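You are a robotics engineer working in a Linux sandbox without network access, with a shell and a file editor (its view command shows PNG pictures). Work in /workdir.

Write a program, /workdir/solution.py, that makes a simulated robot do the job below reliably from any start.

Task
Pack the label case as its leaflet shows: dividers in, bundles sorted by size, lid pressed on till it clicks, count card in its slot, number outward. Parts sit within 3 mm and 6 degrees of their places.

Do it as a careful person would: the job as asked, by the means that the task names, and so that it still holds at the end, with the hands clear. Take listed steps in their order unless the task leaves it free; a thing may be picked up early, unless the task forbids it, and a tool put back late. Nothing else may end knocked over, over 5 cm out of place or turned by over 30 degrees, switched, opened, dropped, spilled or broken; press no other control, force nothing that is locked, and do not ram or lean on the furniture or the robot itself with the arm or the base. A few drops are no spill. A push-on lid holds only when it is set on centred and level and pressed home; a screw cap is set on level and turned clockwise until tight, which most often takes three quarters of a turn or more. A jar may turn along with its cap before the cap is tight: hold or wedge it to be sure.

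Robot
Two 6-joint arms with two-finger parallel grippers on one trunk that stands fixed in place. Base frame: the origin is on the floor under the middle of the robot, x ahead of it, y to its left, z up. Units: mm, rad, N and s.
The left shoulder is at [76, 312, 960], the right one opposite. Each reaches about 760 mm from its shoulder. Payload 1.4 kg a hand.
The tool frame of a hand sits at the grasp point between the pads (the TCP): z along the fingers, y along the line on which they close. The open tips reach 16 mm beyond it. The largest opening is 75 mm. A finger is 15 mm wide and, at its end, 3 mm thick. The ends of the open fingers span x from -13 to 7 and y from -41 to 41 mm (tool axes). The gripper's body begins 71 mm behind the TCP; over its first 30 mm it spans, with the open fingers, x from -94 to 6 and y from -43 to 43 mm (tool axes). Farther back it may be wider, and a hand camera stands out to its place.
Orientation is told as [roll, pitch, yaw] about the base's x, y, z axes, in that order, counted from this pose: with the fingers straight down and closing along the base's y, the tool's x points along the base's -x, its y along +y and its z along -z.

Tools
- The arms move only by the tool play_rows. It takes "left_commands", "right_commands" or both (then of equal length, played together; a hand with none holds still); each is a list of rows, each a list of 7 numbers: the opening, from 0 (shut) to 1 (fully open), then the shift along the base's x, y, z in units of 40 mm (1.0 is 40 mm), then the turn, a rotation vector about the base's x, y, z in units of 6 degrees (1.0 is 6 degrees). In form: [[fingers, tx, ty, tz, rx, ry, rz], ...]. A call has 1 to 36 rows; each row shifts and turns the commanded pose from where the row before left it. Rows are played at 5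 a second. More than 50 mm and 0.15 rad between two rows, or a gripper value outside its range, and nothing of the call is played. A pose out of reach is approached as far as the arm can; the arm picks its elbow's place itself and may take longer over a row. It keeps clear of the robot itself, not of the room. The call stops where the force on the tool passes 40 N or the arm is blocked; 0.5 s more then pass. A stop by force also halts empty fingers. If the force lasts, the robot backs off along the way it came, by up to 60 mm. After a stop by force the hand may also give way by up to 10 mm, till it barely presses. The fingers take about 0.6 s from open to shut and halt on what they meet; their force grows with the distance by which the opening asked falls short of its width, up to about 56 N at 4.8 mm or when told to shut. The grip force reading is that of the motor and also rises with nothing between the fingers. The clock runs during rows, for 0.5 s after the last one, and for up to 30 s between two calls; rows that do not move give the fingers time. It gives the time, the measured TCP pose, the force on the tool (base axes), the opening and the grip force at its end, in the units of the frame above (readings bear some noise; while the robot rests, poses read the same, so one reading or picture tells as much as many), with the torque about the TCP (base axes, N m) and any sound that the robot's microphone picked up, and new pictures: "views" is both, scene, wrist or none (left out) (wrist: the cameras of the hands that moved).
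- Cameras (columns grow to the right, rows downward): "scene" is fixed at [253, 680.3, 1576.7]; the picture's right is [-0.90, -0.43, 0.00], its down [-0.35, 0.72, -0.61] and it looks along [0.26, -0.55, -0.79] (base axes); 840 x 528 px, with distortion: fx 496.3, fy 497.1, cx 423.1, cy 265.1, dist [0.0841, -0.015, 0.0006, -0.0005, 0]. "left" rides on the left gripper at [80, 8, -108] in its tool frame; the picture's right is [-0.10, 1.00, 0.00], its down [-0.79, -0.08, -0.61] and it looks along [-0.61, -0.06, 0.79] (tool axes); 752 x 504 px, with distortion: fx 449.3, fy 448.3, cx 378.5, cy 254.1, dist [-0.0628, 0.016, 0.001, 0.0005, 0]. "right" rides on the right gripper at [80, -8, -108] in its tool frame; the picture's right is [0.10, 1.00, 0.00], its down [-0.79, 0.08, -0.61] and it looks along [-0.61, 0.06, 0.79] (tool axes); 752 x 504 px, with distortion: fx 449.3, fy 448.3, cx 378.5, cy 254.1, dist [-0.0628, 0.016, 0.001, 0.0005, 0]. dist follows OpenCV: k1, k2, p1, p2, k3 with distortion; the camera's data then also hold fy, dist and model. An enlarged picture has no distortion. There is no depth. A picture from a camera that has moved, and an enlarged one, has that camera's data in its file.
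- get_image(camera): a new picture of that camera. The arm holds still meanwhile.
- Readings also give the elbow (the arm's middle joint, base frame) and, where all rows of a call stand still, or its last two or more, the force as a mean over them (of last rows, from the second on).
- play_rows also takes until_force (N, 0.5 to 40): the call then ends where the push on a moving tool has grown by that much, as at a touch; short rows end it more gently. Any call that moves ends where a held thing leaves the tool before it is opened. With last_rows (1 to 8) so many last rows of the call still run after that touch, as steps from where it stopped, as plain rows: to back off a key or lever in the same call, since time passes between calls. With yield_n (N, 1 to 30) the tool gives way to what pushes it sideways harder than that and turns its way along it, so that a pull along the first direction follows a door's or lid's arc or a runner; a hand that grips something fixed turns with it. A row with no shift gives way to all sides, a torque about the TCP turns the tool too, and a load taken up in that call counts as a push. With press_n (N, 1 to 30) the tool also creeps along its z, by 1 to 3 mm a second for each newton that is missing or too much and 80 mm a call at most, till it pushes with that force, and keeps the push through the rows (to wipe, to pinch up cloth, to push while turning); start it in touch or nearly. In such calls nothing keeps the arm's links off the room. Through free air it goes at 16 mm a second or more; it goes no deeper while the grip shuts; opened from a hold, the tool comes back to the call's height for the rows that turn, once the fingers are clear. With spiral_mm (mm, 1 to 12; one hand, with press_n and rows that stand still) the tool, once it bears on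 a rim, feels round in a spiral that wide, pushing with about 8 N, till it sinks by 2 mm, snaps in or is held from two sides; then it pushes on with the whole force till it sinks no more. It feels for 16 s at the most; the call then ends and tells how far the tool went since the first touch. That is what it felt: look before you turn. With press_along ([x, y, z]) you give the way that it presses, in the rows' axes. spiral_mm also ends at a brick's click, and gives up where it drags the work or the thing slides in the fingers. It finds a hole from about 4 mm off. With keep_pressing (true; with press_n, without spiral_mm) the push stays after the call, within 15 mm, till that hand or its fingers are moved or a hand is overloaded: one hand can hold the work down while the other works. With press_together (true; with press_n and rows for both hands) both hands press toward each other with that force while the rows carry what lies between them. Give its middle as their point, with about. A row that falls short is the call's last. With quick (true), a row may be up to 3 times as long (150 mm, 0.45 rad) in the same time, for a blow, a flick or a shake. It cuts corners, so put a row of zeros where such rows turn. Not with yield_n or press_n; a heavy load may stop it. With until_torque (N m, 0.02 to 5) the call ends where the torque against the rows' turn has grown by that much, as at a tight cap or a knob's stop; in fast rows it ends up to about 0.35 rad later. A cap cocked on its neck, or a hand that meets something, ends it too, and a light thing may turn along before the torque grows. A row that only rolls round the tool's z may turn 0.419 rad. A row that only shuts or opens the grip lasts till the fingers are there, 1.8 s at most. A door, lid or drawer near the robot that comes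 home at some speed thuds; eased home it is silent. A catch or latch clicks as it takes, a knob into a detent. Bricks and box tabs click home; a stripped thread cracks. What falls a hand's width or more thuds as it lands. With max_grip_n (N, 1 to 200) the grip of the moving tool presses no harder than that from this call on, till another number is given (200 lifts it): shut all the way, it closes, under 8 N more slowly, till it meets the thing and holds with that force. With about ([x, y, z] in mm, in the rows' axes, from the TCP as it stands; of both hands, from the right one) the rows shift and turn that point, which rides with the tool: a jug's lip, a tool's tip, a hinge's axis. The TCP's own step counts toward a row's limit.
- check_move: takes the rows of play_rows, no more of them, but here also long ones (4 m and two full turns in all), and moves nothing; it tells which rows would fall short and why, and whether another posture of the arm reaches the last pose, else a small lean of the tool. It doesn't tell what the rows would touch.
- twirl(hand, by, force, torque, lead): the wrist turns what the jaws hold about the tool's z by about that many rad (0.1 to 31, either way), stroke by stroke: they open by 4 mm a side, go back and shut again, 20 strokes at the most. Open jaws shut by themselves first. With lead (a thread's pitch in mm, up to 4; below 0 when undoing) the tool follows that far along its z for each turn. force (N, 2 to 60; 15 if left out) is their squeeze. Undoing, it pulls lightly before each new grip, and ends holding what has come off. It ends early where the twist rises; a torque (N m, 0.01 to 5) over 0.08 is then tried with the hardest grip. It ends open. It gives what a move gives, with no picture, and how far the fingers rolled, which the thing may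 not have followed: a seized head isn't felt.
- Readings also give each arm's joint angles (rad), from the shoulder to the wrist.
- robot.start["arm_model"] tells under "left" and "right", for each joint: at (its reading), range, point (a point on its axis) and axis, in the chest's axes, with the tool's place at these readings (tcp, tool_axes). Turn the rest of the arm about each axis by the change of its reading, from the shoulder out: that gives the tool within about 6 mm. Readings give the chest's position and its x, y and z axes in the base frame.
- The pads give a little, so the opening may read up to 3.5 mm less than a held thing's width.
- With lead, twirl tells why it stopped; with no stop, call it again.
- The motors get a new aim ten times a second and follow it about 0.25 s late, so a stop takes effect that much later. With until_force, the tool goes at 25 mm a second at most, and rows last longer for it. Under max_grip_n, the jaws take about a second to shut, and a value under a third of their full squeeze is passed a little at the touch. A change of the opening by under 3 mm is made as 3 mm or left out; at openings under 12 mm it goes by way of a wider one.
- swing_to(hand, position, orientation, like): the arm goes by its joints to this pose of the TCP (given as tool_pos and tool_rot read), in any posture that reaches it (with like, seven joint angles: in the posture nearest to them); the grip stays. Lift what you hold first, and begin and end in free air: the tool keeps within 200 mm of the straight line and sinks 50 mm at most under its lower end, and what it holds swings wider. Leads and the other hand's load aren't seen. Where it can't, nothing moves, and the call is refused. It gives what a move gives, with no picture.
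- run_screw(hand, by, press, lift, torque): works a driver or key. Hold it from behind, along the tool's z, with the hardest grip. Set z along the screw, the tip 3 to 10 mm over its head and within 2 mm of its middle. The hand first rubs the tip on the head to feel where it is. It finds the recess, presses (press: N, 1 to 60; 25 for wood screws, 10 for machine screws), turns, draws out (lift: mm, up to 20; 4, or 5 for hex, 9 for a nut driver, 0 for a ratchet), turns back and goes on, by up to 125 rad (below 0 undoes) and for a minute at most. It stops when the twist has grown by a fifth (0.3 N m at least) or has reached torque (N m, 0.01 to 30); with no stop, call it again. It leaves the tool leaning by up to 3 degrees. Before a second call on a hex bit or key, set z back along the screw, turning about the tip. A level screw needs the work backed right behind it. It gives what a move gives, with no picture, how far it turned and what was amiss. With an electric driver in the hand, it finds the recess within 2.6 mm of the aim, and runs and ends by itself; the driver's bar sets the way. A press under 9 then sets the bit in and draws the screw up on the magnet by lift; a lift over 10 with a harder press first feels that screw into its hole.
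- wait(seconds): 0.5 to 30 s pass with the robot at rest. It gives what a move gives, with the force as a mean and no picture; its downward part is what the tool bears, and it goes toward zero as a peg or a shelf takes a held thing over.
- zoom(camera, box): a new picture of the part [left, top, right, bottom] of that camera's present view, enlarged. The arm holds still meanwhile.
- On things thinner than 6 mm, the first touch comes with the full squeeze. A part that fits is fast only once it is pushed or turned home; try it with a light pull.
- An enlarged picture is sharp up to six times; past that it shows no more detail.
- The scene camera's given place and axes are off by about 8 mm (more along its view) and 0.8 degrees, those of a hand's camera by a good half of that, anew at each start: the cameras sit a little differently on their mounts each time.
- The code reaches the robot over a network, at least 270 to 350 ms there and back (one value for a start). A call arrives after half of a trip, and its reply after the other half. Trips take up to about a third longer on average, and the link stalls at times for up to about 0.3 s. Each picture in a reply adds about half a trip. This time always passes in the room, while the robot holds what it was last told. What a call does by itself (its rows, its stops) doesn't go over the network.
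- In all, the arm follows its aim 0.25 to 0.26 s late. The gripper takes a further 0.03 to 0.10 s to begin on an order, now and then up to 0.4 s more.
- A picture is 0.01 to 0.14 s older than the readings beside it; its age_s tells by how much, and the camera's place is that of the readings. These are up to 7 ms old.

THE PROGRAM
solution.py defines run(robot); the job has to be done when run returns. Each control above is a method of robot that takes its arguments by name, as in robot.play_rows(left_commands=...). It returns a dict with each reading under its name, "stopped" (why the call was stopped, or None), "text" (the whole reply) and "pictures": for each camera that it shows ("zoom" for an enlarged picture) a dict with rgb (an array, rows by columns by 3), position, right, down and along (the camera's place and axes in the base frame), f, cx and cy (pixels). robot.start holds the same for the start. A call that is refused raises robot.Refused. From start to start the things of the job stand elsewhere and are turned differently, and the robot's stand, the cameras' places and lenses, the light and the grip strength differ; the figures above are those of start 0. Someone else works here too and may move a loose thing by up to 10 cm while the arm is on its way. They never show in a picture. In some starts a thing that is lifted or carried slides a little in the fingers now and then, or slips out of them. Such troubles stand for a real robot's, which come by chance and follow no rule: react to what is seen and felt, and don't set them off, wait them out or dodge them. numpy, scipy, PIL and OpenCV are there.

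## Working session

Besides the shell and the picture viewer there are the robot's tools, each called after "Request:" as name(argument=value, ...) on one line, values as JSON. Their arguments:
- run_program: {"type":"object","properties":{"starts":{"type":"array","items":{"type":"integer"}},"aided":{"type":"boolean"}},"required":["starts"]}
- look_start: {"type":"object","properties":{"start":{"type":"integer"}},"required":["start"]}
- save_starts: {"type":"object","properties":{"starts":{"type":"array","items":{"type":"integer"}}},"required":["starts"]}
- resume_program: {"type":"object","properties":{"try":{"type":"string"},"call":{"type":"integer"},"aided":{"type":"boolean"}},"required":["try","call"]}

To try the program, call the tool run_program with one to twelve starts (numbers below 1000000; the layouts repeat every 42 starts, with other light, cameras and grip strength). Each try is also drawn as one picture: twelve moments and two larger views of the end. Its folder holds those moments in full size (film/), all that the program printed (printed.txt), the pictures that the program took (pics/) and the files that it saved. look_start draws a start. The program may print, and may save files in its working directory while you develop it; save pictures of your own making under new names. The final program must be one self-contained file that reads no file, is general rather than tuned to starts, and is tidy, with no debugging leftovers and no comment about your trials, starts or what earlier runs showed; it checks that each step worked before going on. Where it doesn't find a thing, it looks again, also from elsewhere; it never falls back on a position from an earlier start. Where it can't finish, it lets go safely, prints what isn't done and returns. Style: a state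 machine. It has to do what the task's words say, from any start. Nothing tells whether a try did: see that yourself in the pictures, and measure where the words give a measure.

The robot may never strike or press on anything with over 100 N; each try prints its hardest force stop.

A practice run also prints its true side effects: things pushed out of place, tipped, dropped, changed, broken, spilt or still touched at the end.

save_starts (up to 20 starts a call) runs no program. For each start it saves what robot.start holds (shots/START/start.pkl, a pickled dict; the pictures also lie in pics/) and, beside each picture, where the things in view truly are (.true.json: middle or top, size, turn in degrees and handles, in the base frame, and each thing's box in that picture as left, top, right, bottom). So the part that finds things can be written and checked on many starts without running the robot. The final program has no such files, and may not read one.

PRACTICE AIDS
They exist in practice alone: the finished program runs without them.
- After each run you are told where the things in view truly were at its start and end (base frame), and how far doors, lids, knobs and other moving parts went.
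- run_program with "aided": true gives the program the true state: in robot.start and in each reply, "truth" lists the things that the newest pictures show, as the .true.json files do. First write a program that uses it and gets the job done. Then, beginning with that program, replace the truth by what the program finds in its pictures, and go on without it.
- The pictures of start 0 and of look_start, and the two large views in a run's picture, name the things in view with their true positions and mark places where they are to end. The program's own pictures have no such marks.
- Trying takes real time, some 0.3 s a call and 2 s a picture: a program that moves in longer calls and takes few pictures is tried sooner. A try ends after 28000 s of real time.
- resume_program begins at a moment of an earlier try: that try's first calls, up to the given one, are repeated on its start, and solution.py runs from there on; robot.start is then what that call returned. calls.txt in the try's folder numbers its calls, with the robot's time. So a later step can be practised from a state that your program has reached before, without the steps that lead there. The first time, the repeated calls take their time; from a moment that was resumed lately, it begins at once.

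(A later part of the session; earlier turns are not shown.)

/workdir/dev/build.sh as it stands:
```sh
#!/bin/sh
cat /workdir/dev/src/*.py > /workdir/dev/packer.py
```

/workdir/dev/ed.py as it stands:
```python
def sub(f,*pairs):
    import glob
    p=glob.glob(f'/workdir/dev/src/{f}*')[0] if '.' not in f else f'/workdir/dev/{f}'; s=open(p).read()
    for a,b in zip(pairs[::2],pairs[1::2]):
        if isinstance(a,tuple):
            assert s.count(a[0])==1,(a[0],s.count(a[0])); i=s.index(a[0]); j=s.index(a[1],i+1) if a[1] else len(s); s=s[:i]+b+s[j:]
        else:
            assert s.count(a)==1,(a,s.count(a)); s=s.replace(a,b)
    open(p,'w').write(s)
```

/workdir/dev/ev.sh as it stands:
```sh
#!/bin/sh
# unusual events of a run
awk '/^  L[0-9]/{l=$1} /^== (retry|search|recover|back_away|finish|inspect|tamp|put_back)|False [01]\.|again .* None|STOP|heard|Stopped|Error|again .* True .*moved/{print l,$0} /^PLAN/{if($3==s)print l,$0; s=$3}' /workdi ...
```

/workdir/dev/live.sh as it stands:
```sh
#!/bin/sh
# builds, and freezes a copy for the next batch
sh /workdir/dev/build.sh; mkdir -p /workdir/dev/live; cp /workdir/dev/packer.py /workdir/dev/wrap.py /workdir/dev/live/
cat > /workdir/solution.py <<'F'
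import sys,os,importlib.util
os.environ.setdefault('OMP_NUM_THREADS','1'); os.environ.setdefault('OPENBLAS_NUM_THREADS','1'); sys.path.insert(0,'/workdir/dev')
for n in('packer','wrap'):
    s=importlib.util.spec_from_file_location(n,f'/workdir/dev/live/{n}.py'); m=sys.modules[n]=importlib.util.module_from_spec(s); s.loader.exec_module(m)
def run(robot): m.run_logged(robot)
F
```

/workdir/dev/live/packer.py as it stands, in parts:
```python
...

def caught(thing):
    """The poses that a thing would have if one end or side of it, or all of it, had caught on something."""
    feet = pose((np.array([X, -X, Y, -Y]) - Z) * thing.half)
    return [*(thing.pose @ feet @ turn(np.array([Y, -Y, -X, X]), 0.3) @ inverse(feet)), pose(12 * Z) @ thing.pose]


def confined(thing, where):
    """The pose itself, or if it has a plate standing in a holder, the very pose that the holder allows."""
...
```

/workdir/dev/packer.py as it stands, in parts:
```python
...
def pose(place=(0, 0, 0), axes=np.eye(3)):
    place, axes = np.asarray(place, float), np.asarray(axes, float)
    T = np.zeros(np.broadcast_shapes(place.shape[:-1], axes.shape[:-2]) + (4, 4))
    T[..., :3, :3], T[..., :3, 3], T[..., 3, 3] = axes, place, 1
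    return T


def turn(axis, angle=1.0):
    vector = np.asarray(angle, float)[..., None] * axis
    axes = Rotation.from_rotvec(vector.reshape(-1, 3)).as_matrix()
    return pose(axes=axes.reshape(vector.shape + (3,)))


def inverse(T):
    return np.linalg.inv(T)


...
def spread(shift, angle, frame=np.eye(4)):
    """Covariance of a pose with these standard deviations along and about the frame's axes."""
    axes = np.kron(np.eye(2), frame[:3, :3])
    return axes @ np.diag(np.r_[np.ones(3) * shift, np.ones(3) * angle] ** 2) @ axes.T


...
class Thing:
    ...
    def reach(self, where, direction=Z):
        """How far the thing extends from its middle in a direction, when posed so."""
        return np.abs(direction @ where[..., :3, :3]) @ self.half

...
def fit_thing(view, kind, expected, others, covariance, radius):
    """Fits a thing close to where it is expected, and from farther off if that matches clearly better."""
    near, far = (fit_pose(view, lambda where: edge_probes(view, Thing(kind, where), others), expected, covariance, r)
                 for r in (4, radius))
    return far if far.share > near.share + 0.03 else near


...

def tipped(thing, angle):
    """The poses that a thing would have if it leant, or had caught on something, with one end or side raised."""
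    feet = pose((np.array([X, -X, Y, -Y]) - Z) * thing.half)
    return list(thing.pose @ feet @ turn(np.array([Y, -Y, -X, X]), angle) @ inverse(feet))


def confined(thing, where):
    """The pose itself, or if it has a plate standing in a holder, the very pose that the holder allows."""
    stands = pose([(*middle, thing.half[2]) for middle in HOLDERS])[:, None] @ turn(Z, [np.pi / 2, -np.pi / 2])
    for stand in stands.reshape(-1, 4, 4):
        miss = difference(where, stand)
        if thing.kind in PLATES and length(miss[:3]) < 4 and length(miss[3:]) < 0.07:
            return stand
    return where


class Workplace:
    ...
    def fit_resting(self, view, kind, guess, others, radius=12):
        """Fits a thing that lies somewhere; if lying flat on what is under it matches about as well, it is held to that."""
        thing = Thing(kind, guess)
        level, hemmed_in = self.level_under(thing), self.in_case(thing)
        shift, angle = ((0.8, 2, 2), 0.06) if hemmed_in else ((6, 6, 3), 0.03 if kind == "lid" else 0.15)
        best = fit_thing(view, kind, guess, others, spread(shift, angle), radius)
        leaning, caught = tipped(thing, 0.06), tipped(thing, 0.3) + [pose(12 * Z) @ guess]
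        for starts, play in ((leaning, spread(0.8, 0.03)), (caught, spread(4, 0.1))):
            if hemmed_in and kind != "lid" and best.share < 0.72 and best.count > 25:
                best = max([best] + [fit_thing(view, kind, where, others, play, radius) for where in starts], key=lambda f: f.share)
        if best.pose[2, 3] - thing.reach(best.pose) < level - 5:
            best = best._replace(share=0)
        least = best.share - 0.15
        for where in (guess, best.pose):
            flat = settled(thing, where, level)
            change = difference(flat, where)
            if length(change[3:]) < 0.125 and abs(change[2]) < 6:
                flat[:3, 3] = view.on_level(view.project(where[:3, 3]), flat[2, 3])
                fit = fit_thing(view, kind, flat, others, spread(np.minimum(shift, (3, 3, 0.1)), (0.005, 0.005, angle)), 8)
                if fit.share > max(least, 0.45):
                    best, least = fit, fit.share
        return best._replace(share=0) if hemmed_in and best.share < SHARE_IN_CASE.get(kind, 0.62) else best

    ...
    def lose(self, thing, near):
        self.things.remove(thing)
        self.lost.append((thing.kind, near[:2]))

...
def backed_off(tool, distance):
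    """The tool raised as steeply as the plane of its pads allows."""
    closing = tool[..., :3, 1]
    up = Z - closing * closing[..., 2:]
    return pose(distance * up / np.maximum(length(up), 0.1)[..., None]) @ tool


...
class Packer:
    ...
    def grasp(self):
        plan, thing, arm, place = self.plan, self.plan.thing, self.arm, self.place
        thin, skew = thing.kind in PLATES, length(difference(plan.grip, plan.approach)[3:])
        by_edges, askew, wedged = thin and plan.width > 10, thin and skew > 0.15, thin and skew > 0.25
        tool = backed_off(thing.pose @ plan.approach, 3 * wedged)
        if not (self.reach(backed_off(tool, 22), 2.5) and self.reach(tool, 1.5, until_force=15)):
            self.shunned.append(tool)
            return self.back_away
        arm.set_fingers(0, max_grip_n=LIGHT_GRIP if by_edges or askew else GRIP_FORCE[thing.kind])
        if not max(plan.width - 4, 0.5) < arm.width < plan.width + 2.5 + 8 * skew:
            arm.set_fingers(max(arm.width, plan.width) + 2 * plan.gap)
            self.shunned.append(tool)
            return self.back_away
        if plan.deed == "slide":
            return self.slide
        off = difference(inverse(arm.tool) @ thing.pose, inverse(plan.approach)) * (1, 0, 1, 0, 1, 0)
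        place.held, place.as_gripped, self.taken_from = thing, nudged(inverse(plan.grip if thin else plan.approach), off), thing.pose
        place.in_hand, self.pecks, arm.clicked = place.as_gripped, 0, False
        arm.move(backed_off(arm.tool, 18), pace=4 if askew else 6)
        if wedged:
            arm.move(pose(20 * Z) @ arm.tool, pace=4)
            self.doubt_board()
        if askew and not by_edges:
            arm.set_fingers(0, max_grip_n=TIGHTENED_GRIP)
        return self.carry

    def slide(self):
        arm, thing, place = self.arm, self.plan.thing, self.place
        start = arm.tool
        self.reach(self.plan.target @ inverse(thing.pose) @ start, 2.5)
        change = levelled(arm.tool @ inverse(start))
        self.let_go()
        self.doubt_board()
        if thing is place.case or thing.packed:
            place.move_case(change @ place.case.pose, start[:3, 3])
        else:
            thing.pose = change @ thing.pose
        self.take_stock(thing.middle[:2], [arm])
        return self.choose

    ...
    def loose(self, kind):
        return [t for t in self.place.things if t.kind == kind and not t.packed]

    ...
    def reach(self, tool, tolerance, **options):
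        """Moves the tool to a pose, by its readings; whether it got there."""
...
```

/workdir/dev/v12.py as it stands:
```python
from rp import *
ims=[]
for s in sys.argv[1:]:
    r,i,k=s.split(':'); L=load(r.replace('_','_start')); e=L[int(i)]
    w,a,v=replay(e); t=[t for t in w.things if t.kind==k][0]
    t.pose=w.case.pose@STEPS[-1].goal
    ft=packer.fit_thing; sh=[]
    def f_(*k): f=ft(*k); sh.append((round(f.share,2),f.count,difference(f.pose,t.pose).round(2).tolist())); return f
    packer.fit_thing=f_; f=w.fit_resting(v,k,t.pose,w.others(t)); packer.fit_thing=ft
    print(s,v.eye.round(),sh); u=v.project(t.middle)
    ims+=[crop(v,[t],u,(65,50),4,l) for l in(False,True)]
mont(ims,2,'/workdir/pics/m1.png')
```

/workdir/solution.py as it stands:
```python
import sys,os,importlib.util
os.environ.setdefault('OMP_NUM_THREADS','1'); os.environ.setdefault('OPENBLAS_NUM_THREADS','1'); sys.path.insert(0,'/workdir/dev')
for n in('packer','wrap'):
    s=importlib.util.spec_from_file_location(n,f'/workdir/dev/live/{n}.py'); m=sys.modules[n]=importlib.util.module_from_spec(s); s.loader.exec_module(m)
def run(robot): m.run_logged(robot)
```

```bash
cd /workdir/dev && sed -i 's/print(s,v.eye.round(),sh);/print(s,v.eye.round(),*sh,sep="\\n");/' v12.py && python v12.py 030_318:145:card 028_282:168:card
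```

```text
030_318:145:card
[-219. -108.  149.]
(0.64, 42, [0.42, 0.24, 0.39, -0.0, 0.02, 0.03])
(0.58, 43, [0.26, 0.26, 0.9, -0.03, -0.0, 0.01])
(0.63, 43, [0.18, 0.23, 1.46, 0.02, 0.0, 0.01])
(0.67, 43, [0.12, 0.25, 1.08, -0.01, -0.04, 0.02])
(0.64, 42, [1.08, 0.21, -0.37, -0.01, 0.05, 0.01])
(0.22, 59, [-0.04, 2.39, 4.62, -0.29, -0.02, -0.03])
(0.21, 58, [0.84, -1.09, 3.92, 0.2, -0.05, -0.04])
(0.51, 49, [-1.0, 0.13, -3.5, 0.01, -0.3, 0.1])
(0.9, 42, [1.03, 0.24, -0.74, 0.01, 0.2, 0.03])
(0.5, 60, [1.72, 0.27, 9.4, 0.0, 0.06, 0.0])
(0.65, 43, [0.96, 0.26, 0.02, -0.0, 0.0, 0.03])
028_282:168:card
[-343.  -11.  132.]
(0.64, 42, [-0.28, 0.85, -1.42, -0.0, -0.03, -0.05])
(0.48, 42, [-0.1, 0.57, 1.08, -0.03, 0.0, 0.01])
(0.4, 42, [0.03, 0.59, 1.47, 0.02, -0.0, 0.0])
(0.62, 42, [-0.9, 0.86, -0.13, -0.02, -0.06, -0.0])
(0.45, 42, [0.61, 0.34, -0.06, 0.0, 0.05, 0.01])
(0.18, 60, [0.94, 4.06, 5.83, -0.24, 0.11, 0.03])
(0.14, 59, [0.4, -3.11, 3.77, 0.28, -0.13, 0.07])
(0.47, 38, [1.06, 0.26, -6.62, -0.09, -0.26, -0.01])
(0.82, 44, [-1.93, 1.19, -3.14, 0.09, 0.27, 0.02])
(0.52, 60, [-0.95, 0.98, 10.86, -0.01, -0.01, -0.01])
(0.5, 42, [-0.03, 0.64, 0.01, -0.0, 0.0, -0.01])
```

View /workdir/pics/m1.png

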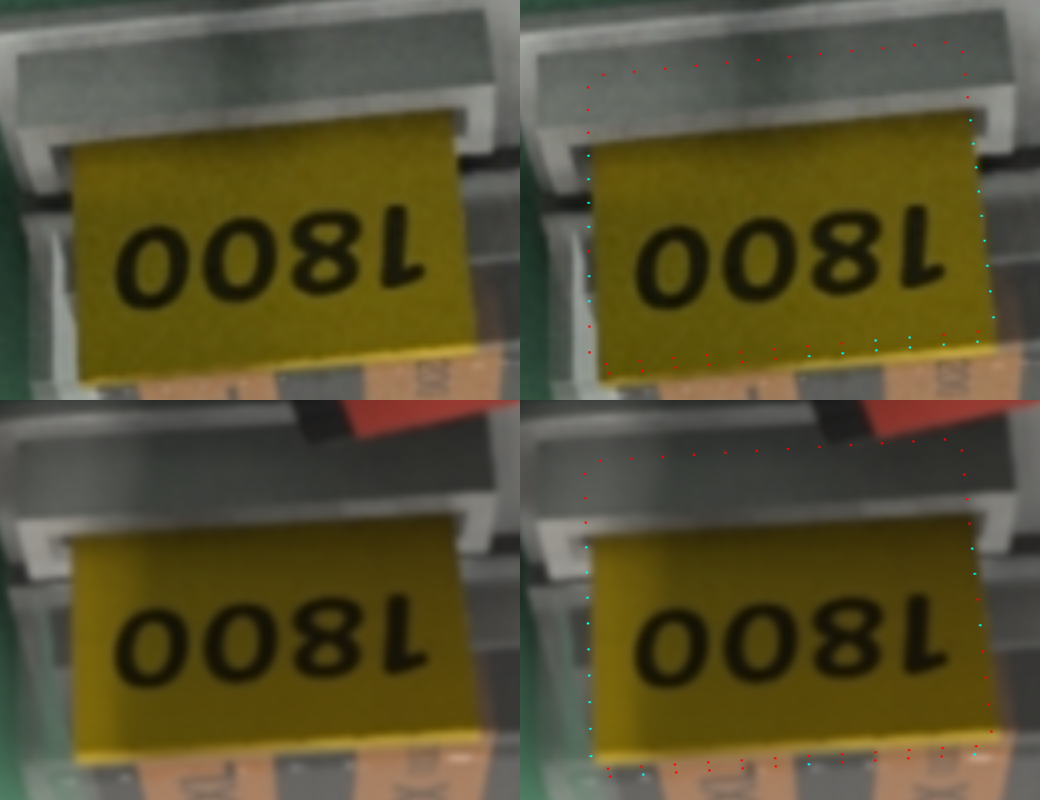

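```bash
cd /workdir/dev && python - <<'E'
from ed import sub
sub('50',('def tipped(thing, angle):','def confined'),'''def caught(thing):
    """The poses that a thing would have if one end or side of it, or all of it, had caught on something."""
    feet = pose((np.array([X, -X, Y, -Y]) - Z) * thing.half)
    return [*(thing.pose @ feet @ turn(np.array([Y, -Y, -X, X]), 0.3) @ inverse(feet)), pose(12 * Z) @ thing.pose]


''',('        leaning, caught = tipped','        if best.pose[2, 3] - thing.reach'),'''        if hemmed_in and kind != "lid" and best.share < (0.6 if kind == "card" else 0.72) and best.count > 25:
            fits = [fit_thing(view, kind, where, others, spread(4, 0.1), radius) for where in caught(thing)]
            best = max([best] + fits, key=lambda fit: fit.share)
''')
sub('70','''        if not (self.reach(backed_off(tool, 22), 2.5) and self.reach(tool, 1.5, until_force=15)):
            self.shunned.append(tool)
            return self.back_away
''','''        if not (self.reach(backed_off(tool, 22), 2.5) and self.reach(tool, 1.5, until_force=15)):
            return self.missed
''','''            self.shunned.append(tool)
            return self.back_away
''','''            return self.missed
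''','''    def slide(self):
''','''    def missed(self):
        """Shuns a grip that failed. The lid is sought anew, as its long edges match even when it has been moved lengthwise."""
        thing = self.plan.thing
        self.shunned.append(thing.pose @ self.plan.approach)
        if thing in self.loose("lid"):
            self.place.lose(thing, thing.middle)
        return self.back_away

    def slide(self):
''')
E
sh build.sh; sh ev.sh 030_start324 | head -8; grep -n 'PLAN step 11\|PLAN step 0 lid' ../runs/030_start324/out.txt | head -3; grep -A3 -m1 'PLAN step 11' ../runs/030_start324/out.txt | cut -c1-150
```

```text
L7 == search #18 
L7 PLAN step 0 lid at [-128 0 12] right w 56 gap 7 slide cost -29 grip [0 -3 0] skew 0
L9 PLAN step 0 case at [-1 -0 0] left w 3 gap 7 slide cost 7 grip [0 -39 0] skew 0
L11 PLAN step 0 divider at [-33 245 13] left w 2 gap 7 relay cost 8 grip [0 -27 180] skew 6
L20 PLAN step 0 divider at [-49 134 17] right w 2 gap 7 pack cost 2 grip [0 -36 180] skew 0
L75 == retry #263 
L125 == inspect #407 
L127 #413 t655 r n4 g70 d [-0 0 -22] w 69 0  {'until_force': 15} STOP  4 (right hand): the force on the tool changed by as mu
64:PLAN step 0 lid at [-128.    0.   12.] right w 56.0 gap 7.0 slide cost -29.26 grip [ 0. -3.  0.] skew 0 target [-154.  -10.   12.] [ 0.  0. -0.]
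609:PLAN step 11 lid at [-147.  -12.   12.] right w 56.0 gap 7.0 pack cost 1.20 grip [  0. -27.   0.] skew 0 target [ 0.  0. 20.] [0. 0. 0.]
624:PLAN step 11 lid at [-150.  -15.   12.] right w 56.0 gap 7.0 pack cost 2.35 grip [  0. -42.   0.] skew 0 target [ 0.  0. 20.] [ 0.  0. -0.]
PLAN step 11 lid at [-147.  -12.   12.] right w 56.0 gap 7.0 pack cost 1.20 grip [  0. -27.   0.] skew 0 target [ 0.  0. 20.] [0. 0. 0.]
== approach #409 real 1301 cpu 81
   #410 t651.3 r n10 g70 d [-35.06 -43.13 -64.63] w 69.7 0.1 F [2.2, 1.8, -0.3]   
  L127 #411 tool [-151.17  -10.47   80.59] lag -0.6 case [-47.12  58.46] 1.15 b0.65/157 c0.82/515
```

```bash
cd /workdir/dev && sh live.sh && python -c "
import packer"
```

```text
(no output)
```

Request:
run_program(starts=[324,341,348,338,366,350,354,360,363,365,369,371], aided=true)

```text
start 324: the program ran to its end; ended at 846 s after 501 calls; force stops 0; side effects: none; picture: runs/032_start324/film.png
truly, at the start (base frame, mm): divider middle [650.0, 145.0, 753.0], turned 0.0 degrees; divider middle [595.0, 145.0, 753.0], turned 0.0 degrees; xxl label bundle middle [473.0, 155.0, 752.0], turned -31.0 degrees; xxxl label bundle middle [377.0, 73.0, 752.0], turned 143.0 degrees; xl label bundle middle [408.0, 5.0, 752.0], turned -85.0 degrees; xxxl label bundle middle [359.0, -51.0, 749.0], turned 118.0 degrees; xxxl label bundle middle [413.0, -212.0, 752.0], turned -53.0 degrees; xxl label bundle middle [455.0, -288.0, 752.0], turned 162.0 degrees; xl label bundle middle [451.0, -397.0, 752.0], turned 178.0 degrees; xxxl label bundle middle [528.0, -305.0, 752.0], turned 92.0 degrees; xxl label bundle middle [626.0, -364.0, 752.0], turned 156.0 degrees; count card middle [540.0, 145.0, 760.0],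 turned -90.0 degrees; case lid middle [500.0, -100.0, 764.0], turned -90.0 degrees; l label bundle middle [408.0, -135.0, 752.0], turned -94.0 degrees; green work board middle [535.0, -100.0, 740.0], turned -90.0 degrees; spare label bundle middle [435.0, -478.0, 742.0], turned -84.0 degrees
truly, at the end (base frame, mm): divider middle [626.0, -22.0, 757.0], turned 90.0 degrees; divider middle [626.0, -119.0, 757.0], turned 90.0 degrees; xxl label bundle middle [626.0, -41.0, 756.0], turned -90.0 degrees; xxxl label bundle middle [626.0, -139.0, 756.0], turned 90.0 degrees; xl label bundle middle [626.0, -2.0, 756.0], turned -90.0 degrees; xxxl label bundle middle [626.0, -224.0, 756.0], turned 91.0 degrees; xxxl label bundle middle [627.0, -195.0, 756.0], turned -90.0 degrees; xxl label bundle middle [626.0, -70.0, 756.0], turned 90.0 degrees; xl label bundle middle [627.0, 28.0, 756.0], turned -90.0 degrees; xxxl label bundle middle [626.0, -167.0, 756.0], turned 90.0 degrees; xxl label bundle middle [626.0, -98.0, 756.0], turned 89.0 degrees; count card middle [576.0, -215.0, 764.0], turned -90.0 degrees; case lid middle [627.0, -99.0, 773.0], turned -90.0 degrees; spare label bundle middle [435.0, -478.0, 742.0], turned -84.0 degrees; small square tray middle [470.0, -590.0, 741.0], turned -90.0 degrees; thread reel middle [515.0, -480.0, 757.0], turned 90.0 degrees
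The case is packed. [2, 1, 1, 1, 1, 1, 1, 1, 1, 1, 1, 1, 1]

start 341: the program ran to its end; ended at 1014 s after 614 calls; force stops 0; side effects: none; picture: runs/032_start341/film.png
truly, at the start (base frame, mm): divider middle [700.0, 345.0, 753.0], turned 0.0 degrees; divider middle [645.0, 345.0, 753.0], turned 0.0 degrees; xxl label bundle middle [446.0, 384.0, 752.0], turned -52.0 degrees; xxxl label bundle middle [442.0, 262.0, 752.0], turned 94.0 degrees; xl label bundle middle [458.0, 205.0, 752.0], turned -85.0 degrees; xxxl label bundle middle [444.0, 142.0, 752.0], turned -177.0 degrees; xxxl label bundle middle [452.0, -5.0, 752.0], turned -83.0 degrees; xxl label bundle middle [428.0, -92.0, 752.0], turned 102.0 degrees; xl label bundle middle [480.0, -206.0, 752.0], turned -122.0 degrees; xxxl label bundle middle [510.0, -119.0, 752.0], turned 119.0 degrees; xxl label bundle middle [643.0, -141.0, 752.0], turned 92.0 degrees; count card middle [590.0, 345.0, 760.0], turned -90.0 degrees; case lid middle [550.0, 100.0, 764.0], turned -90.0 degrees; l label bundle middle [458.0, 65.0, 752.0], turned -94.0 degrees; spare label bundle middle [485.0, -278.0, 742.0], turned -84.0 degrees; thread reel middle [565.0, -280.0, 757.0], turned 90.0 degrees
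truly, at the end (base frame, mm): divider middle [669.0, 185.0, 757.0], turned -89.0 degrees; divider middle [671.0, 88.0, 757.0], turned -89.0 degrees; xxl label bundle middle [670.0, 165.0, 756.0], turned -89.0 degrees; xxxl label bundle middle [671.0, 69.0, 756.0], turned 92.0 degrees; xl label bundle middle [668.0, 204.0, 756.0], turned -89.0 degrees; xxxl label bundle middle [672.0, 40.0, 756.0], turned -89.0 degrees; xxxl label bundle middle [672.0, 12.0, 756.0], turned -89.0 degrees; xxl label bundle middle [669.0, 137.0, 756.0], turned 91.0 degrees; xl label bundle middle [668.0, 232.0, 756.0], turned -89.0 degrees; xxxl label bundle middle [674.0, -17.0, 756.0], turned 91.0 degrees; xxl label bundle middle [670.0, 107.0, 756.0], turned 91.0 degrees; count card middle [622.0, -9.0, 764.0], turned -89.0 degrees; case lid middle [671.0, 108.0, 773.0], turned -89.0 degrees; small square tray middle [520.0, -390.0, 741.0], turned -90.0 degrees; spare label bundle middle [485.0, -278.0, 742.0], turned -84.0 degrees; thread reel middle [565.0, -280.0, 757.0], turned 90.0 degrees
The case is packed. [1, 2, 1, 5, 1, 1, 2, 1, 1, 1, 1, 1, 1]

start 348: the program ran to its end; ended at 975 s after 568 calls; force stops 0; side effects: none; picture: runs/032_start348/film.png
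truly, at the start (base frame, mm): divider middle [700.0, 295.0, 753.0], turned 0.0 degrees; divider middle [645.0, 295.0, 753.0], turned 0.0 degrees; xxl label bundle middle [438.0, 330.0, 752.0], turned -44.0 degrees; xxxl label bundle middle [482.0, 222.0, 752.0], turned -77.0 degrees; xl label bundle middle [422.0, 157.0, 752.0], turned 127.0 degrees; xxxl label bundle middle [452.0, 85.0, 752.0], turned -95.0 degrees; xxxl label bundle middle [414.0, -54.0, 751.0], turned -68.0 degrees; xxl label bundle middle [395.0, -106.0, 744.0], turned -26.0 degrees; xl label bundle middle [434.0, -182.0, 752.0], turned -118.0 degrees; xxxl label bundle middle [536.0, -208.0, 752.0], turned 2.0 degrees; xxl label bundle middle [626.0, -183.0, 752.0], turned 146.0 degrees; count card middle [590.0, 295.0, 760.0], turned -90.0 degrees; case lid middle [558.0, 97.0, 764.0], turned 92.0 degrees; l label bundle middle [458.0, 15.0, 752.0], turned -94.0 degrees; spare label bundle middle [485.0, -328.0, 742.0], turned -84.0 degrees; green work board middle [585.0, 50.0, 740.0], turned -90.0 degrees
truly, at the end (base frame, mm): divider middle [668.0, 129.0, 757.0], turned -90.0 degrees; divider middle [669.0, 32.0, 757.0], turned -90.0 degrees; xxl label bundle middle [669.0, 109.0, 756.0], turned -90.0 degrees; xxxl label bundle middle [668.0, 13.0, 756.0], turned -89.0 degrees; xl label bundle middle [669.0, 148.0, 756.0], turned 90.0 degrees; xxxl label bundle middle [670.0, -15.0, 756.0], turned -89.0 degrees; xxxl label bundle middle [669.0, -71.0, 756.0], turned -90.0 degrees; xxl label bundle middle [669.0, 52.0, 756.0], turned -90.0 degrees; xl label bundle middle [668.0, 176.0, 756.0], turned -89.0 degrees; xxxl label bundle middle [669.0, -43.0, 756.0], turned 91.0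 degrees; xxl label bundle middle [668.0, 80.0, 756.0], turned 90.0 degrees; count card middle [620.0, -63.0, 764.0], turned -90.0 degrees; case lid middle [669.0, 53.0, 773.0], turned 90.0 degrees; small square tray middle [520.0, -440.0, 741.0], turned -90.0 degrees; spare label bundle middle [485.0, -328.0, 742.0], turned -84.0 degrees; thread reel middle [565.0, -330.0, 757.0], turned 90.0 degrees
The case is packed. [1, 6, 1, 1, 1, 2, 3, 1, 1, 1, 1, 1, 1]

start 338: the program ran to its end; ended at 843 s after 496 calls; force stops 0; side effects: none; picture: runs/032_start338/film.png
truly, at the start (base frame, mm): divider middle [650.0, 145.0, 753.0], turned 0.0 degrees; divider middle [595.0, 145.0, 753.0], turned 0.0 degrees; xxl label bundle middle [374.0, 145.0, 752.0], turned -111.0 degrees; xxxl label bundle middle [475.0, 106.0, 752.0], turned 75.0 degrees; xl label bundle middle [376.0, 11.0, 752.0], turned 166.0 degrees; xxxl label bundle middle [423.0, -71.0, 752.0], turned -119.0 degrees; xxxl label bundle middle [371.0, -205.0, 752.0], turned 7.0 degrees; xxl label bundle middle [435.0, -262.0, 752.0], turned -168.0 degrees; xl label bundle middle [381.0, -408.0, 752.0], turned -102.0 degrees; xxxl label bundle middle [493.0, -312.0, 752.0], turned -142.0 degrees; xxl label bundle middle [560.0, -304.0, 752.0], turned 26.0 degrees; count card middle [540.0, 145.0, 760.0], turned -90.0 degrees; case lid middle [500.0, -100.0, 764.0], turned -90.0 degrees; l label bundle middle [408.0, -135.0, 752.0], turned -94.0 degrees; green work board middle [535.0, -100.0, 740.0], turned -90.0 degrees; spare label bundle middle [435.0, -478.0, 742.0], turned -84.0 degrees
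truly, at the end (base frame, mm): divider middle [620.0, -19.0, 757.0], turned 91.0 degrees; divider middle [623.0, -115.0, 757.0], turned 91.0 degrees; xxl label bundle middle [622.0, -39.0, 756.0], turned -89.0 degrees; xxxl label bundle middle [625.0, -220.0, 756.0], turned 91.0 degrees; xl label bundle middle [620.0, 1.0, 756.0], turned -89.0 degrees; xxxl label bundle middle [624.0, -191.0, 756.0], turned -89.0 degrees; xxxl label bundle middle [624.0, -135.0, 756.0], turned -89.0 degrees; xxl label bundle middle [622.0, -95.0, 756.0], turned 91.0 degrees; xl label bundle middle [619.0, 30.0, 756.0], turned -89.0 degrees; xxxl label bundle middle [624.0, -163.0, 756.0], turned -89.0 degrees; xxl label bundle middle [622.0, -67.0, 756.0], turned 91.0 degrees; count card middle [574.0, -213.0, 764.0], turned -89.0 degrees; case lid middle [623.0, -95.0, 773.0], turned -89.0 degrees; spare label bundle middle [435.0, -478.0, 742.0], turned -84.0 degrees; small square tray middle [470.0, -590.0, 741.0], turned -90.0 degrees; thread reel middle [515.0, -480.0, 757.0], turned 90.0 degrees
The case is packed. [2, 3, 1, 1, 1, 1, 2, 1, 1, 1, 1, 1, 1]

start 366: the program ran to its end; ended at 936 s after 580 calls; force stops 0; side effects: none; picture: runs/032_start366/film.png
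truly, at the start (base frame, mm): divider middle [650.0, 145.0, 753.0], turned 0.0 degrees; divider middle [595.0, 145.0, 753.0], turned 0.0 degrees; xxl label bundle middle [473.0, 155.0, 752.0], turned -31.0 degrees; xxxl label bundle middle [377.0, 73.0, 752.0], turned 143.0 degrees; xl label bundle middle [408.0, 5.0, 752.0], turned -85.0 degrees; xxxl label bundle middle [359.0, -51.0, 749.0], turned 118.0 degrees; xxxl label bundle middle [413.0, -212.0, 752.0], turned -53.0 degrees; xxl label bundle middle [455.0, -288.0, 752.0], turned 162.0 degrees; xl label bundle middle [451.0, -397.0, 752.0], turned 178.0 degrees; xxxl label bundle middle [528.0, -305.0, 752.0], turned 92.0 degrees; xxl label bundle middle [626.0, -364.0, 752.0], turned 156.0 degrees; count card middle [540.0, 145.0, 760.0], turned -90.0 degrees; case lid middle [500.0, -100.0, 764.0], turned -90.0 degrees; spare label bundle middle [435.0, -478.0, 742.0], turned -84.0 degrees; small square tray middle [470.0, -590.0, 741.0], turned -90.0 degrees; thread reel middle [515.0, -480.0, 757.0], turned 90.0 degrees
truly, at the end (base frame, mm): divider middle [623.0, -21.0, 757.0], turned 90.0 degrees; divider middle [623.0, -117.0, 757.0], turned 90.0 degrees; xxl label bundle middle [623.0, -40.0, 756.0], turned -90.0 degrees; xxxl label bundle middle [623.0, -194.0, 756.0], turned 90.0 degrees; xl label bundle middle [622.0, -2.0, 756.0], turned -90.0 degrees; xxxl label bundle middle [624.0, -223.0, 756.0], turned 90.0 degrees; xxxl label bundle middle [623.0, -137.0, 756.0], turned -90.0 degrees; xxl label bundle middle [622.0, -68.0, 756.0], turned 91.0 degrees; xl label bundle middle [622.0, 27.0, 756.0], turned -89.0 degrees; xxxl label bundle middle [623.0, -166.0, 756.0], turned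 91.0 degrees; xxl label bundle middle [623.0, -98.0, 756.0], turned 90.0 degrees; count card middle [574.0, -214.0, 764.0], turned -90.0 degrees; case lid middle [623.0, -97.0, 773.0], turned -90.0 degrees; spare label bundle middle [435.0, -478.0, 742.0], turned -84.0 degrees; small square tray middle [470.0, -590.0, 741.0], turned -90.0 degrees; thread reel middle [515.0, -480.0, 757.0], turned 90.0 degrees
The case is packed. [2, 2, 1, 1, 1, 1, 1, 1, 1, 1, 1, 1, 1]

start 350: the program ran to its end; ended at 680 s after 430 calls; force stops 0; side effects: none; picture: runs/032_start350/film.png
truly, at the start (base frame, mm): divider middle [500.0, 295.0, 753.0], turned 0.0 degrees; divider middle [445.0, 295.0, 753.0], turned 0.0 degrees; xxl label bundle middle [327.0, 353.0, 752.0], turned 122.0 degrees; xxxl label bundle middle [312.0, 237.0, 752.0], turned -169.0 degrees; xl label bundle middle [258.0, 155.0, 752.0], turned -85.0 degrees; xxxl label bundle middle [252.0, 85.0, 752.0], turned -95.0 degrees; xxxl label bundle middle [252.0, -55.0, 752.0], turned -83.0 degrees; xxl label bundle middle [307.0, -134.0, 752.0], turned -59.0 degrees; xl label bundle middle [329.0, -256.0, 752.0], turned -6.0 degrees; xxxl label bundle middle [384.0, -159.0, 752.0], turned -166.0 degrees; xxl label bundle middle [417.0, -228.0, 752.0], turned 126.0 degrees; count card middle [390.0, 295.0, 760.0], turned -90.0 degrees; case lid middle [350.0, 50.0, 764.0], turned -90.0 degrees; l label bundle middle [258.0, 15.0, 752.0], turned -94.0 degrees; green work board middle [385.0, 50.0, 740.0], turned -90.0 degrees; label case middle [463.0, 50.0, 748.0], turned -90.0 degrees
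truly, at the end (base frame, mm): divider middle [476.0, 127.0, 757.0], turned -90.0 degrees; divider middle [476.0, 29.0, 757.0], turned -90.0 degrees; xxl label bundle middle [477.0, 78.0, 756.0], turned 90.0 degrees; xxxl label bundle middle [477.0, 10.0, 756.0], turned -90.0 degrees; xl label bundle middle [478.0, 145.0, 756.0], turned -90.0 degrees; xxxl label bundle middle [477.0, -48.0, 756.0], turned -90.0 degrees; xxxl label bundle middle [476.0, -76.0, 756.0], turned -89.0 degrees; xxl label bundle middle [477.0, 107.0, 756.0], turned 90.0 degrees; xl label bundle middle [476.0, 173.0, 756.0], turned 90.0 degrees; xxxl label bundle middle [476.0, -19.0, 756.0], turned 90.0 degrees; xxl label bundle middle [478.0, 49.0, 756.0], turned 90.0 degrees; count card middle [426.0, -67.0, 764.0], turned -90.0 degrees; case lid middle [477.0, 50.0, 773.0], turned -90.0 degrees; small square tray middle [320.0, -440.0, 741.0], turned -90.0 degrees; thread reel middle [365.0, -330.0, 757.0], turned 90.0 degrees; spare label bundle middle [285.0, -328.0, 742.0], turned -84.0 degrees
The case is packed. [1, 1, 1, 1, 1, 1, 1, 1, 1, 1, 1, 2, 1]

start 354: the program ran to its end; ended at 882 s after 485 calls; force stops 0; side effects: none; picture: runs/032_start354/film.png
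truly, at the start (base frame, mm): divider middle [500.0, 295.0, 753.0], turned 0.0 degrees; divider middle [445.0, 295.0, 753.0], turned 0.0 degrees; xxl label bundle middle [306.0, 316.0, 752.0], turned 132.0 degrees; xxxl label bundle middle [278.0, 247.0, 752.0], turned 67.0 degrees; xl label bundle middle [198.0, 174.0, 744.0], turned -6.0 degrees; xxxl label bundle middle [252.0, 85.0, 752.0], turned -95.0 degrees; xxxl label bundle middle [215.0, -44.0, 751.0], turned 98.0 degrees; xxl label bundle middle [230.0, -100.0, 752.0], turned 91.0 degrees; xl label bundle middle [280.0, -196.0, 752.0], turned 151.0 degrees; xxxl label bundle middle [348.0, -193.0, 752.0], turned 111.0 degrees; xxl label bundle middle [426.0, -189.0, 752.0], turned -150.0 degrees; count card middle [390.0, 295.0, 760.0], turned -90.0 degrees; case lid middle [350.0, 50.0, 764.0], turned -90.0 degrees; l label bundle middle [258.0, 15.0, 752.0], turned -94.0 degrees; green work board middle [385.0, 50.0, 740.0], turned -90.0 degrees; thread reel middle [365.0, -330.0, 757.0], turned 90.0 degrees
truly, at the end (base frame, mm): divider middle [475.0, 125.0, 757.0], turned -90.0 degrees; divider middle [476.0, 29.0, 757.0], turned -90.0 degrees; xxl label bundle middle [475.0, 107.0, 756.0], turned 90.0 degrees; xxxl label bundle middle [476.0, -48.0, 756.0], turned 90.0 degrees; xl label bundle middle [476.0, 174.0, 756.0], turned -90.0 degrees; xxxl label bundle middle [476.0, -19.0, 756.0], turned 90.0 degrees; xxxl label bundle middle [478.0, -76.0, 756.0], turned 90.0 degrees; xxl label bundle middle [475.0, 78.0, 756.0], turned 90.0 degrees; xl label bundle middle [476.0, 146.0, 756.0], turned -90.0 degrees; xxxl label bundle middle [476.0, 10.0, 756.0], turned 90.0 degrees; xxl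 label bundle middle [477.0, 49.0, 756.0], turned -90.0 degrees; count card middle [426.0, -68.0, 764.0], turned -90.0 degrees; case lid middle [476.0, 49.0, 773.0], turned -90.0 degrees; small square tray middle [320.0, -440.0, 741.0], turned -90.0 degrees; thread reel middle [365.0, -330.0, 757.0], turned 90.0 degrees; spare label bundle middle [285.0, -328.0, 742.0], turned -84.0 degrees
The case is packed. [1, 1, 1, 5, 1, 1, 1, 1, 1, 2, 2, 1, 1]

start 360: the program ran to its end; ended at 981 s after 519 calls; force stops 0; side effects: none; picture: runs/032_start360/film.png
truly, at the start (base frame, mm): divider middle [500.0, 245.0, 753.0], turned 0.0 degrees; divider middle [445.0, 245.0, 753.0], turned 0.0 degrees; xxl label bundle middle [250.0, 278.0, 752.0], turned 94.0 degrees; xxxl label bundle middle [222.0, 127.0, 752.0], turned 24.0 degrees; xl label bundle middle [288.0, 97.0, 752.0], turned 168.0 degrees; xxxl label bundle middle [213.0, 24.0, 750.0], turned 94.0 degrees; xxxl label bundle middle [252.0, -105.0, 752.0], turned -83.0 degrees; xxl label bundle middle [291.0, -195.0, 752.0], turned 6.0 degrees; xxxl label bundle middle [385.0, -251.0, 752.0], turned -65.0 degrees; xxl label bundle middle [462.0, -281.0, 752.0], turned -64.0 degrees; count card middle [390.0, 245.0, 760.0], turned -90.0 degrees; case lid middle [350.0, 0.0, 764.0], turned -90.0 degrees; l label bundle middle [258.0, -35.0, 752.0], turned -94.0 degrees; green work board middle [385.0, 0.0, 740.0], turned -90.0 degrees; label case middle [463.0, 0.0, 748.0], turned -90.0 degrees; thread reel middle [365.0, -380.0, 757.0], turned 90.0 degrees
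truly, at the end (base frame, mm): divider middle [478.0, 78.0, 757.0], turned -90.0 degrees; divider middle [477.0, -20.0, 757.0], turned 90.0 degrees; xxl label bundle middle [476.0, 2.0, 756.0], turned 90.0 degrees; xxxl label bundle middle [478.0, -124.0, 756.0], turned 90.0 degrees; xl label bundle middle [477.0, 97.0, 756.0], turned -90.0 degrees; xxxl label bundle middle [478.0, -95.0, 756.0], turned 90.0 degrees; xxxl label bundle middle [476.0, -67.0, 756.0], turned -90.0 degrees; xxl label bundle middle [478.0, 58.0, 756.0], turned 90.0 degrees; xxxl label bundle middle [476.0, -39.0, 756.0], turned -90.0 degrees; xxl label bundle middle [476.0, 30.0, 756.0], turned -90.0 degrees; count card middle [427.0, -115.0, 764.0], turned -90.0 degrees; case lid middle [477.0, 1.0, 773.0], turned -90.0 degrees; small square tray middle [320.0, -490.0, 741.0], turned -90.0 degrees; spare label bundle middle [285.0, -378.0, 742.0], turned -84.0 degrees; thread reel middle [365.0, -380.0, 757.0], turned 90.0 degrees; square mast middle [497.0, 660.0, 840.0], turned -90.0 degrees
The case is packed. [1, 1, 1, 2, 1, 1, 2, 1, 1, 3, 4, 2, 1]

start 363: the program ran to its end; ended at 682 s after 413 calls; force stops 0; side effects: none; picture: runs/032_start363/film.png
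truly, at the start (base frame, mm): divider middle [500.0, 295.0, 753.0], turned 0.0 degrees; divider middle [445.0, 295.0, 753.0], turned 0.0 degrees; xxl label bundle middle [221.0, 340.0, 752.0], turned 9.0 degrees; xxxl label bundle middle [268.0, 247.0, 752.0], turned 117.0 degrees; xl label bundle middle [237.0, 171.0, 752.0], turned 68.0 degrees; xxxl label bundle middle [290.0, 71.0, 752.0], turned -4.0 degrees; xxxl label bundle middle [252.0, -55.0, 752.0], turned -83.0 degrees; xxl label bundle middle [212.0, -115.0, 750.0], turned 137.0 degrees; xl label bundle middle [281.0, -199.0, 752.0], turned -54.0 degrees; xxxl label bundle middle [349.0, -145.0, 752.0], turned -76.0 degrees; xxl label bundle middle [443.0, -201.0, 752.0], turned 55.0 degrees; count card middle [390.0, 295.0, 760.0], turned -90.0 degrees; case lid middle [350.0, 50.0, 764.0], turned -90.0 degrees; l label bundle middle [258.0, 15.0, 752.0], turned -94.0 degrees; green work board middle [385.0, 50.0, 740.0], turned -90.0 degrees; label case middle [463.0, 50.0, 748.0], turned -90.0 degrees
truly, at the end (base frame, mm): divider middle [477.0, 126.0, 757.0], turned -90.0 degrees; divider middle [477.0, 30.0, 757.0], turned -90.0 degrees; xxl label bundle middle [477.0, 107.0, 756.0], turned 90.0 degrees; xxxl label bundle middle [477.0, -76.0, 756.0], turned 90.0 degrees; xl label bundle middle [477.0, 146.0, 756.0], turned 90.0 degrees; xxxl label bundle middle [476.0, -19.0, 756.0], turned -90.0 degrees; xxxl label bundle middle [476.0, -48.0, 756.0], turned -90.0 degrees; xxl label bundle middle [476.0, 49.0, 756.0], turned 90.0 degrees; xl label bundle middle [476.0, 175.0, 756.0], turned -90.0 degrees; xxxl label bundle middle [476.0, 10.0, 756.0], turned -90.0 degrees; xxl label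 bundle middle [476.0, 79.0, 756.0], turned 90.0 degrees; count card middle [427.0, -67.0, 764.0], turned -90.0 degrees; case lid middle [477.0, 50.0, 773.0], turned -90.0 degrees; small square tray middle [320.0, -440.0, 741.0], turned -90.0 degrees; thread reel middle [365.0, -330.0, 757.0], turned 90.0 degrees; spare label bundle middle [285.0, -328.0, 742.0], turned -84.0 degrees
The case is packed. [1, 1, 1, 1, 1, 1, 2, 1, 1, 1, 2, 1, 1]

start 365: the program ran to its end; ended at 948 s after 494 calls; force stops 0; side effects: none; picture: runs/032_start365/film.png
truly, at the start (base frame, mm): divider middle [500.0, 245.0, 753.0], turned 0.0 degrees; divider middle [445.0, 245.0, 753.0], turned 0.0 degrees; xxl label bundle middle [293.0, 257.0, 752.0], turned 123.0 degrees; xxxl label bundle middle [211.0, 172.0, 750.0], turned -99.0 degrees; xl label bundle middle [258.0, 105.0, 752.0], turned -85.0 degrees; xxxl label bundle middle [278.0, 35.0, 752.0], turned 160.0 degrees; xxxl label bundle middle [252.0, -105.0, 752.0], turned -83.0 degrees; xxl label bundle middle [225.0, -156.0, 752.0], turned 81.0 degrees; xl label bundle middle [228.0, -297.0, 752.0], turned 78.0 degrees; xxxl label bundle middle [335.0, -212.0, 752.0], turned -101.0 degrees; xxl label bundle middle [479.0, -251.0, 752.0], turned 131.0 degrees; count card middle [390.0, 245.0, 760.0], turned -90.0 degrees; case lid middle [350.0, 0.0, 764.0], turned -90.0 degrees; l label bundle middle [258.0, -35.0, 752.0], turned -94.0 degrees; green work board middle [385.0, 0.0, 740.0], turned -90.0 degrees; label case middle [463.0, 0.0, 748.0], turned -90.0 degrees
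truly, at the end (base frame, mm): divider middle [476.0, 76.0, 757.0], turned -90.0 degrees; divider middle [477.0, -21.0, 757.0], turned -90.0 degrees; xxl label bundle middle [476.0, 56.0, 756.0], turned 90.0 degrees; xxxl label bundle middle [477.0, -126.0, 756.0], turned 90.0 degrees; xl label bundle middle [476.0, 96.0, 756.0], turned -90.0 degrees; xxxl label bundle middle [477.0, -69.0, 756.0], turned 90.0 degrees; xxxl label bundle middle [477.0, -97.0, 756.0], turned -90.0 degrees; xxl label bundle middle [477.0, 0.0, 756.0], turned -90.0 degrees; xl label bundle middle [476.0, 125.0, 756.0], turned 91.0 degrees; xxxl label bundle middle [477.0, -40.0, 756.0], turned -90.0 degrees; xxl label bundle middle [476.0, 28.0, 756.0], turned 90.0 degrees; count card middle [427.0, -117.0, 764.0], turned -90.0 degrees; case lid middle [477.0, -1.0, 773.0], turned -90.0 degrees; small square tray middle [320.0, -490.0, 741.0], turned -90.0 degrees; thread reel middle [365.0, -380.0, 757.0], turned 90.0 degrees; spare label bundle middle [285.0, -378.0, 742.0], turned -84.0 degrees
The case is packed. [1, 1, 1, 2, 1, 1, 2, 1, 1, 1, 7, 1, 1]

start 369: the program ran to its end; ended at 810 s after 481 calls; force stops 0; side effects: none; picture: runs/032_start369/film.png
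truly, at the start (base frame, mm): divider middle [650.0, 245.0, 753.0], turned 0.0 degrees; divider middle [595.0, 245.0, 753.0], turned 0.0 degrees; xxl label bundle middle [436.0, 263.0, 752.0], turned -119.0 degrees; xxxl label bundle middle [385.0, 181.0, 752.0], turned 166.0 degrees; xl label bundle middle [408.0, 105.0, 752.0], turned -85.0 degrees; xxxl label bundle middle [410.0, 45.0, 752.0], turned 150.0 degrees; xxxl label bundle middle [402.0, -105.0, 752.0], turned -83.0 degrees; xxl label bundle middle [409.0, -188.0, 752.0], turned 154.0 degrees; xl label bundle middle [380.0, -309.0, 752.0], turned 95.0 degrees; xxxl label bundle middle [523.0, -208.0, 752.0], turned 44.0 degrees; xxl label bundle middle [629.0, -264.0, 752.0], turned 104.0 degrees; count card middle [540.0, 245.0, 760.0], turned -90.0 degrees; case lid middle [500.0, 0.0, 764.0], turned -90.0 degrees; l label bundle middle [408.0, -35.0, 752.0], turned -94.0 degrees; green work board middle [535.0, 0.0, 740.0], turned -90.0 degrees; spare label bundle middle [435.0, -378.0, 742.0], turned -84.0 degrees
truly, at the end (base frame, mm): divider middle [625.0, 76.0, 757.0], turned 90.0 degrees; divider middle [624.0, -21.0, 757.0], turned -90.0 degrees; xxl label bundle middle [625.0, 57.0, 756.0], turned -90.0 degrees; xxxl label bundle middle [624.0, -69.0, 756.0], turned 90.0 degrees; xl label bundle middle [625.0, 96.0, 756.0], turned -90.0 degrees; xxxl label bundle middle [625.0, -41.0, 756.0], turned -90.0 degrees; xxxl label bundle middle [625.0, -97.0, 756.0], turned -90.0 degrees; xxl label bundle middle [624.0, 29.0, 756.0], turned -90.0 degrees; xl label bundle middle [625.0, 125.0, 756.0], turned 90.0 degrees; xxxl label bundle middle [623.0, -125.0, 756.0], turned 90.0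 degrees; xxl label bundle middle [625.0, -1.0, 756.0], turned 90.0 degrees; count card middle [573.0, -117.0, 764.0], turned -90.0 degrees; case lid middle [625.0, -1.0, 773.0], turned -91.0 degrees; small square tray middle [470.0, -490.0, 741.0], turned -90.0 degrees; spare label bundle middle [435.0, -378.0, 742.0], turned -84.0 degrees; thread reel middle [515.0, -380.0, 757.0], turned 90.0 degrees
The case is packed. [1, 1, 1, 3, 1, 1, 1, 1, 1, 1, 1, 1, 1]

start 371: the program ran to its end; ended at 863 s after 495 calls; force stops 0; side effects: none; picture: runs/032_start371/film.png
truly, at the start (base frame, mm): divider middle [650.0, 145.0, 753.0], turned 0.0 degrees; divider middle [595.0, 145.0, 753.0], turned 0.0 degrees; xxl label bundle middle [378.0, 142.0, 752.0], turned -42.0 degrees; xxxl label bundle middle [372.0, 55.0, 752.0], turned 68.0 degrees; xl label bundle middle [384.0, -20.0, 752.0], turned -111.0 degrees; xxxl label bundle middle [424.0, -80.0, 752.0], turned 2.0 degrees; xxxl label bundle middle [397.0, -193.0, 752.0], turned -53.0 degrees; xxl label bundle middle [429.0, -264.0, 752.0], turned -146.0 degrees; xl label bundle middle [380.0, -385.0, 752.0], turned 173.0 degrees; xxxl label bundle middle [461.0, -340.0, 752.0], turned -173.0 degrees; xxl label bundle middle [598.0, -368.0, 752.0], turned 142.0 degrees; count card middle [540.0, 145.0, 760.0], turned -90.0 degrees; case lid middle [500.0, -100.0, 764.0], turned -90.0 degrees; l label bundle middle [408.0, -135.0, 752.0], turned -94.0 degrees; green work board middle [535.0, -100.0, 740.0], turned -90.0 degrees; label case middle [613.0, -100.0, 748.0], turned -90.0 degrees
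truly, at the end (base frame, mm): divider middle [621.0, -20.0, 757.0], turned 91.0 degrees; divider middle [622.0, -117.0, 757.0], turned 91.0 degrees; xxl label bundle middle [622.0, -40.0, 756.0], turned -89.0 degrees; xxxl label bundle middle [623.0, -165.0, 756.0], turned 91.0 degrees; xl label bundle middle [621.0, -1.0, 756.0], turned -89.0 degrees; xxxl label bundle middle [623.0, -222.0, 756.0], turned -89.0 degrees; xxxl label bundle middle [623.0, -193.0, 756.0], turned -90.0 degrees; xxl label bundle middle [623.0, -96.0, 756.0], turned -89.0 degrees; xl label bundle middle [621.0, 28.0, 756.0], turned -89.0 degrees; xxxl label bundle middle [622.0, -137.0, 756.0], turned -89.0 degrees; xxl label bundle middle [622.0, -68.0, 756.0], turned 91.0 degrees; count card middle [575.0, -214.0, 764.0], turned -89.0 degrees; case lid middle [623.0, -97.0, 773.0], turned -89.0 degrees; spare label bundle middle [435.0, -478.0, 742.0], turned -84.0 degrees; small square tray middle [470.0, -590.0, 741.0], turned -90.0 degrees; thread reel middle [515.0, -480.0, 757.0], turned 90.0 degrees
The case is packed. [2, 1, 1, 1, 1, 1, 2, 1, 1, 1, 2, 1, 1]
```

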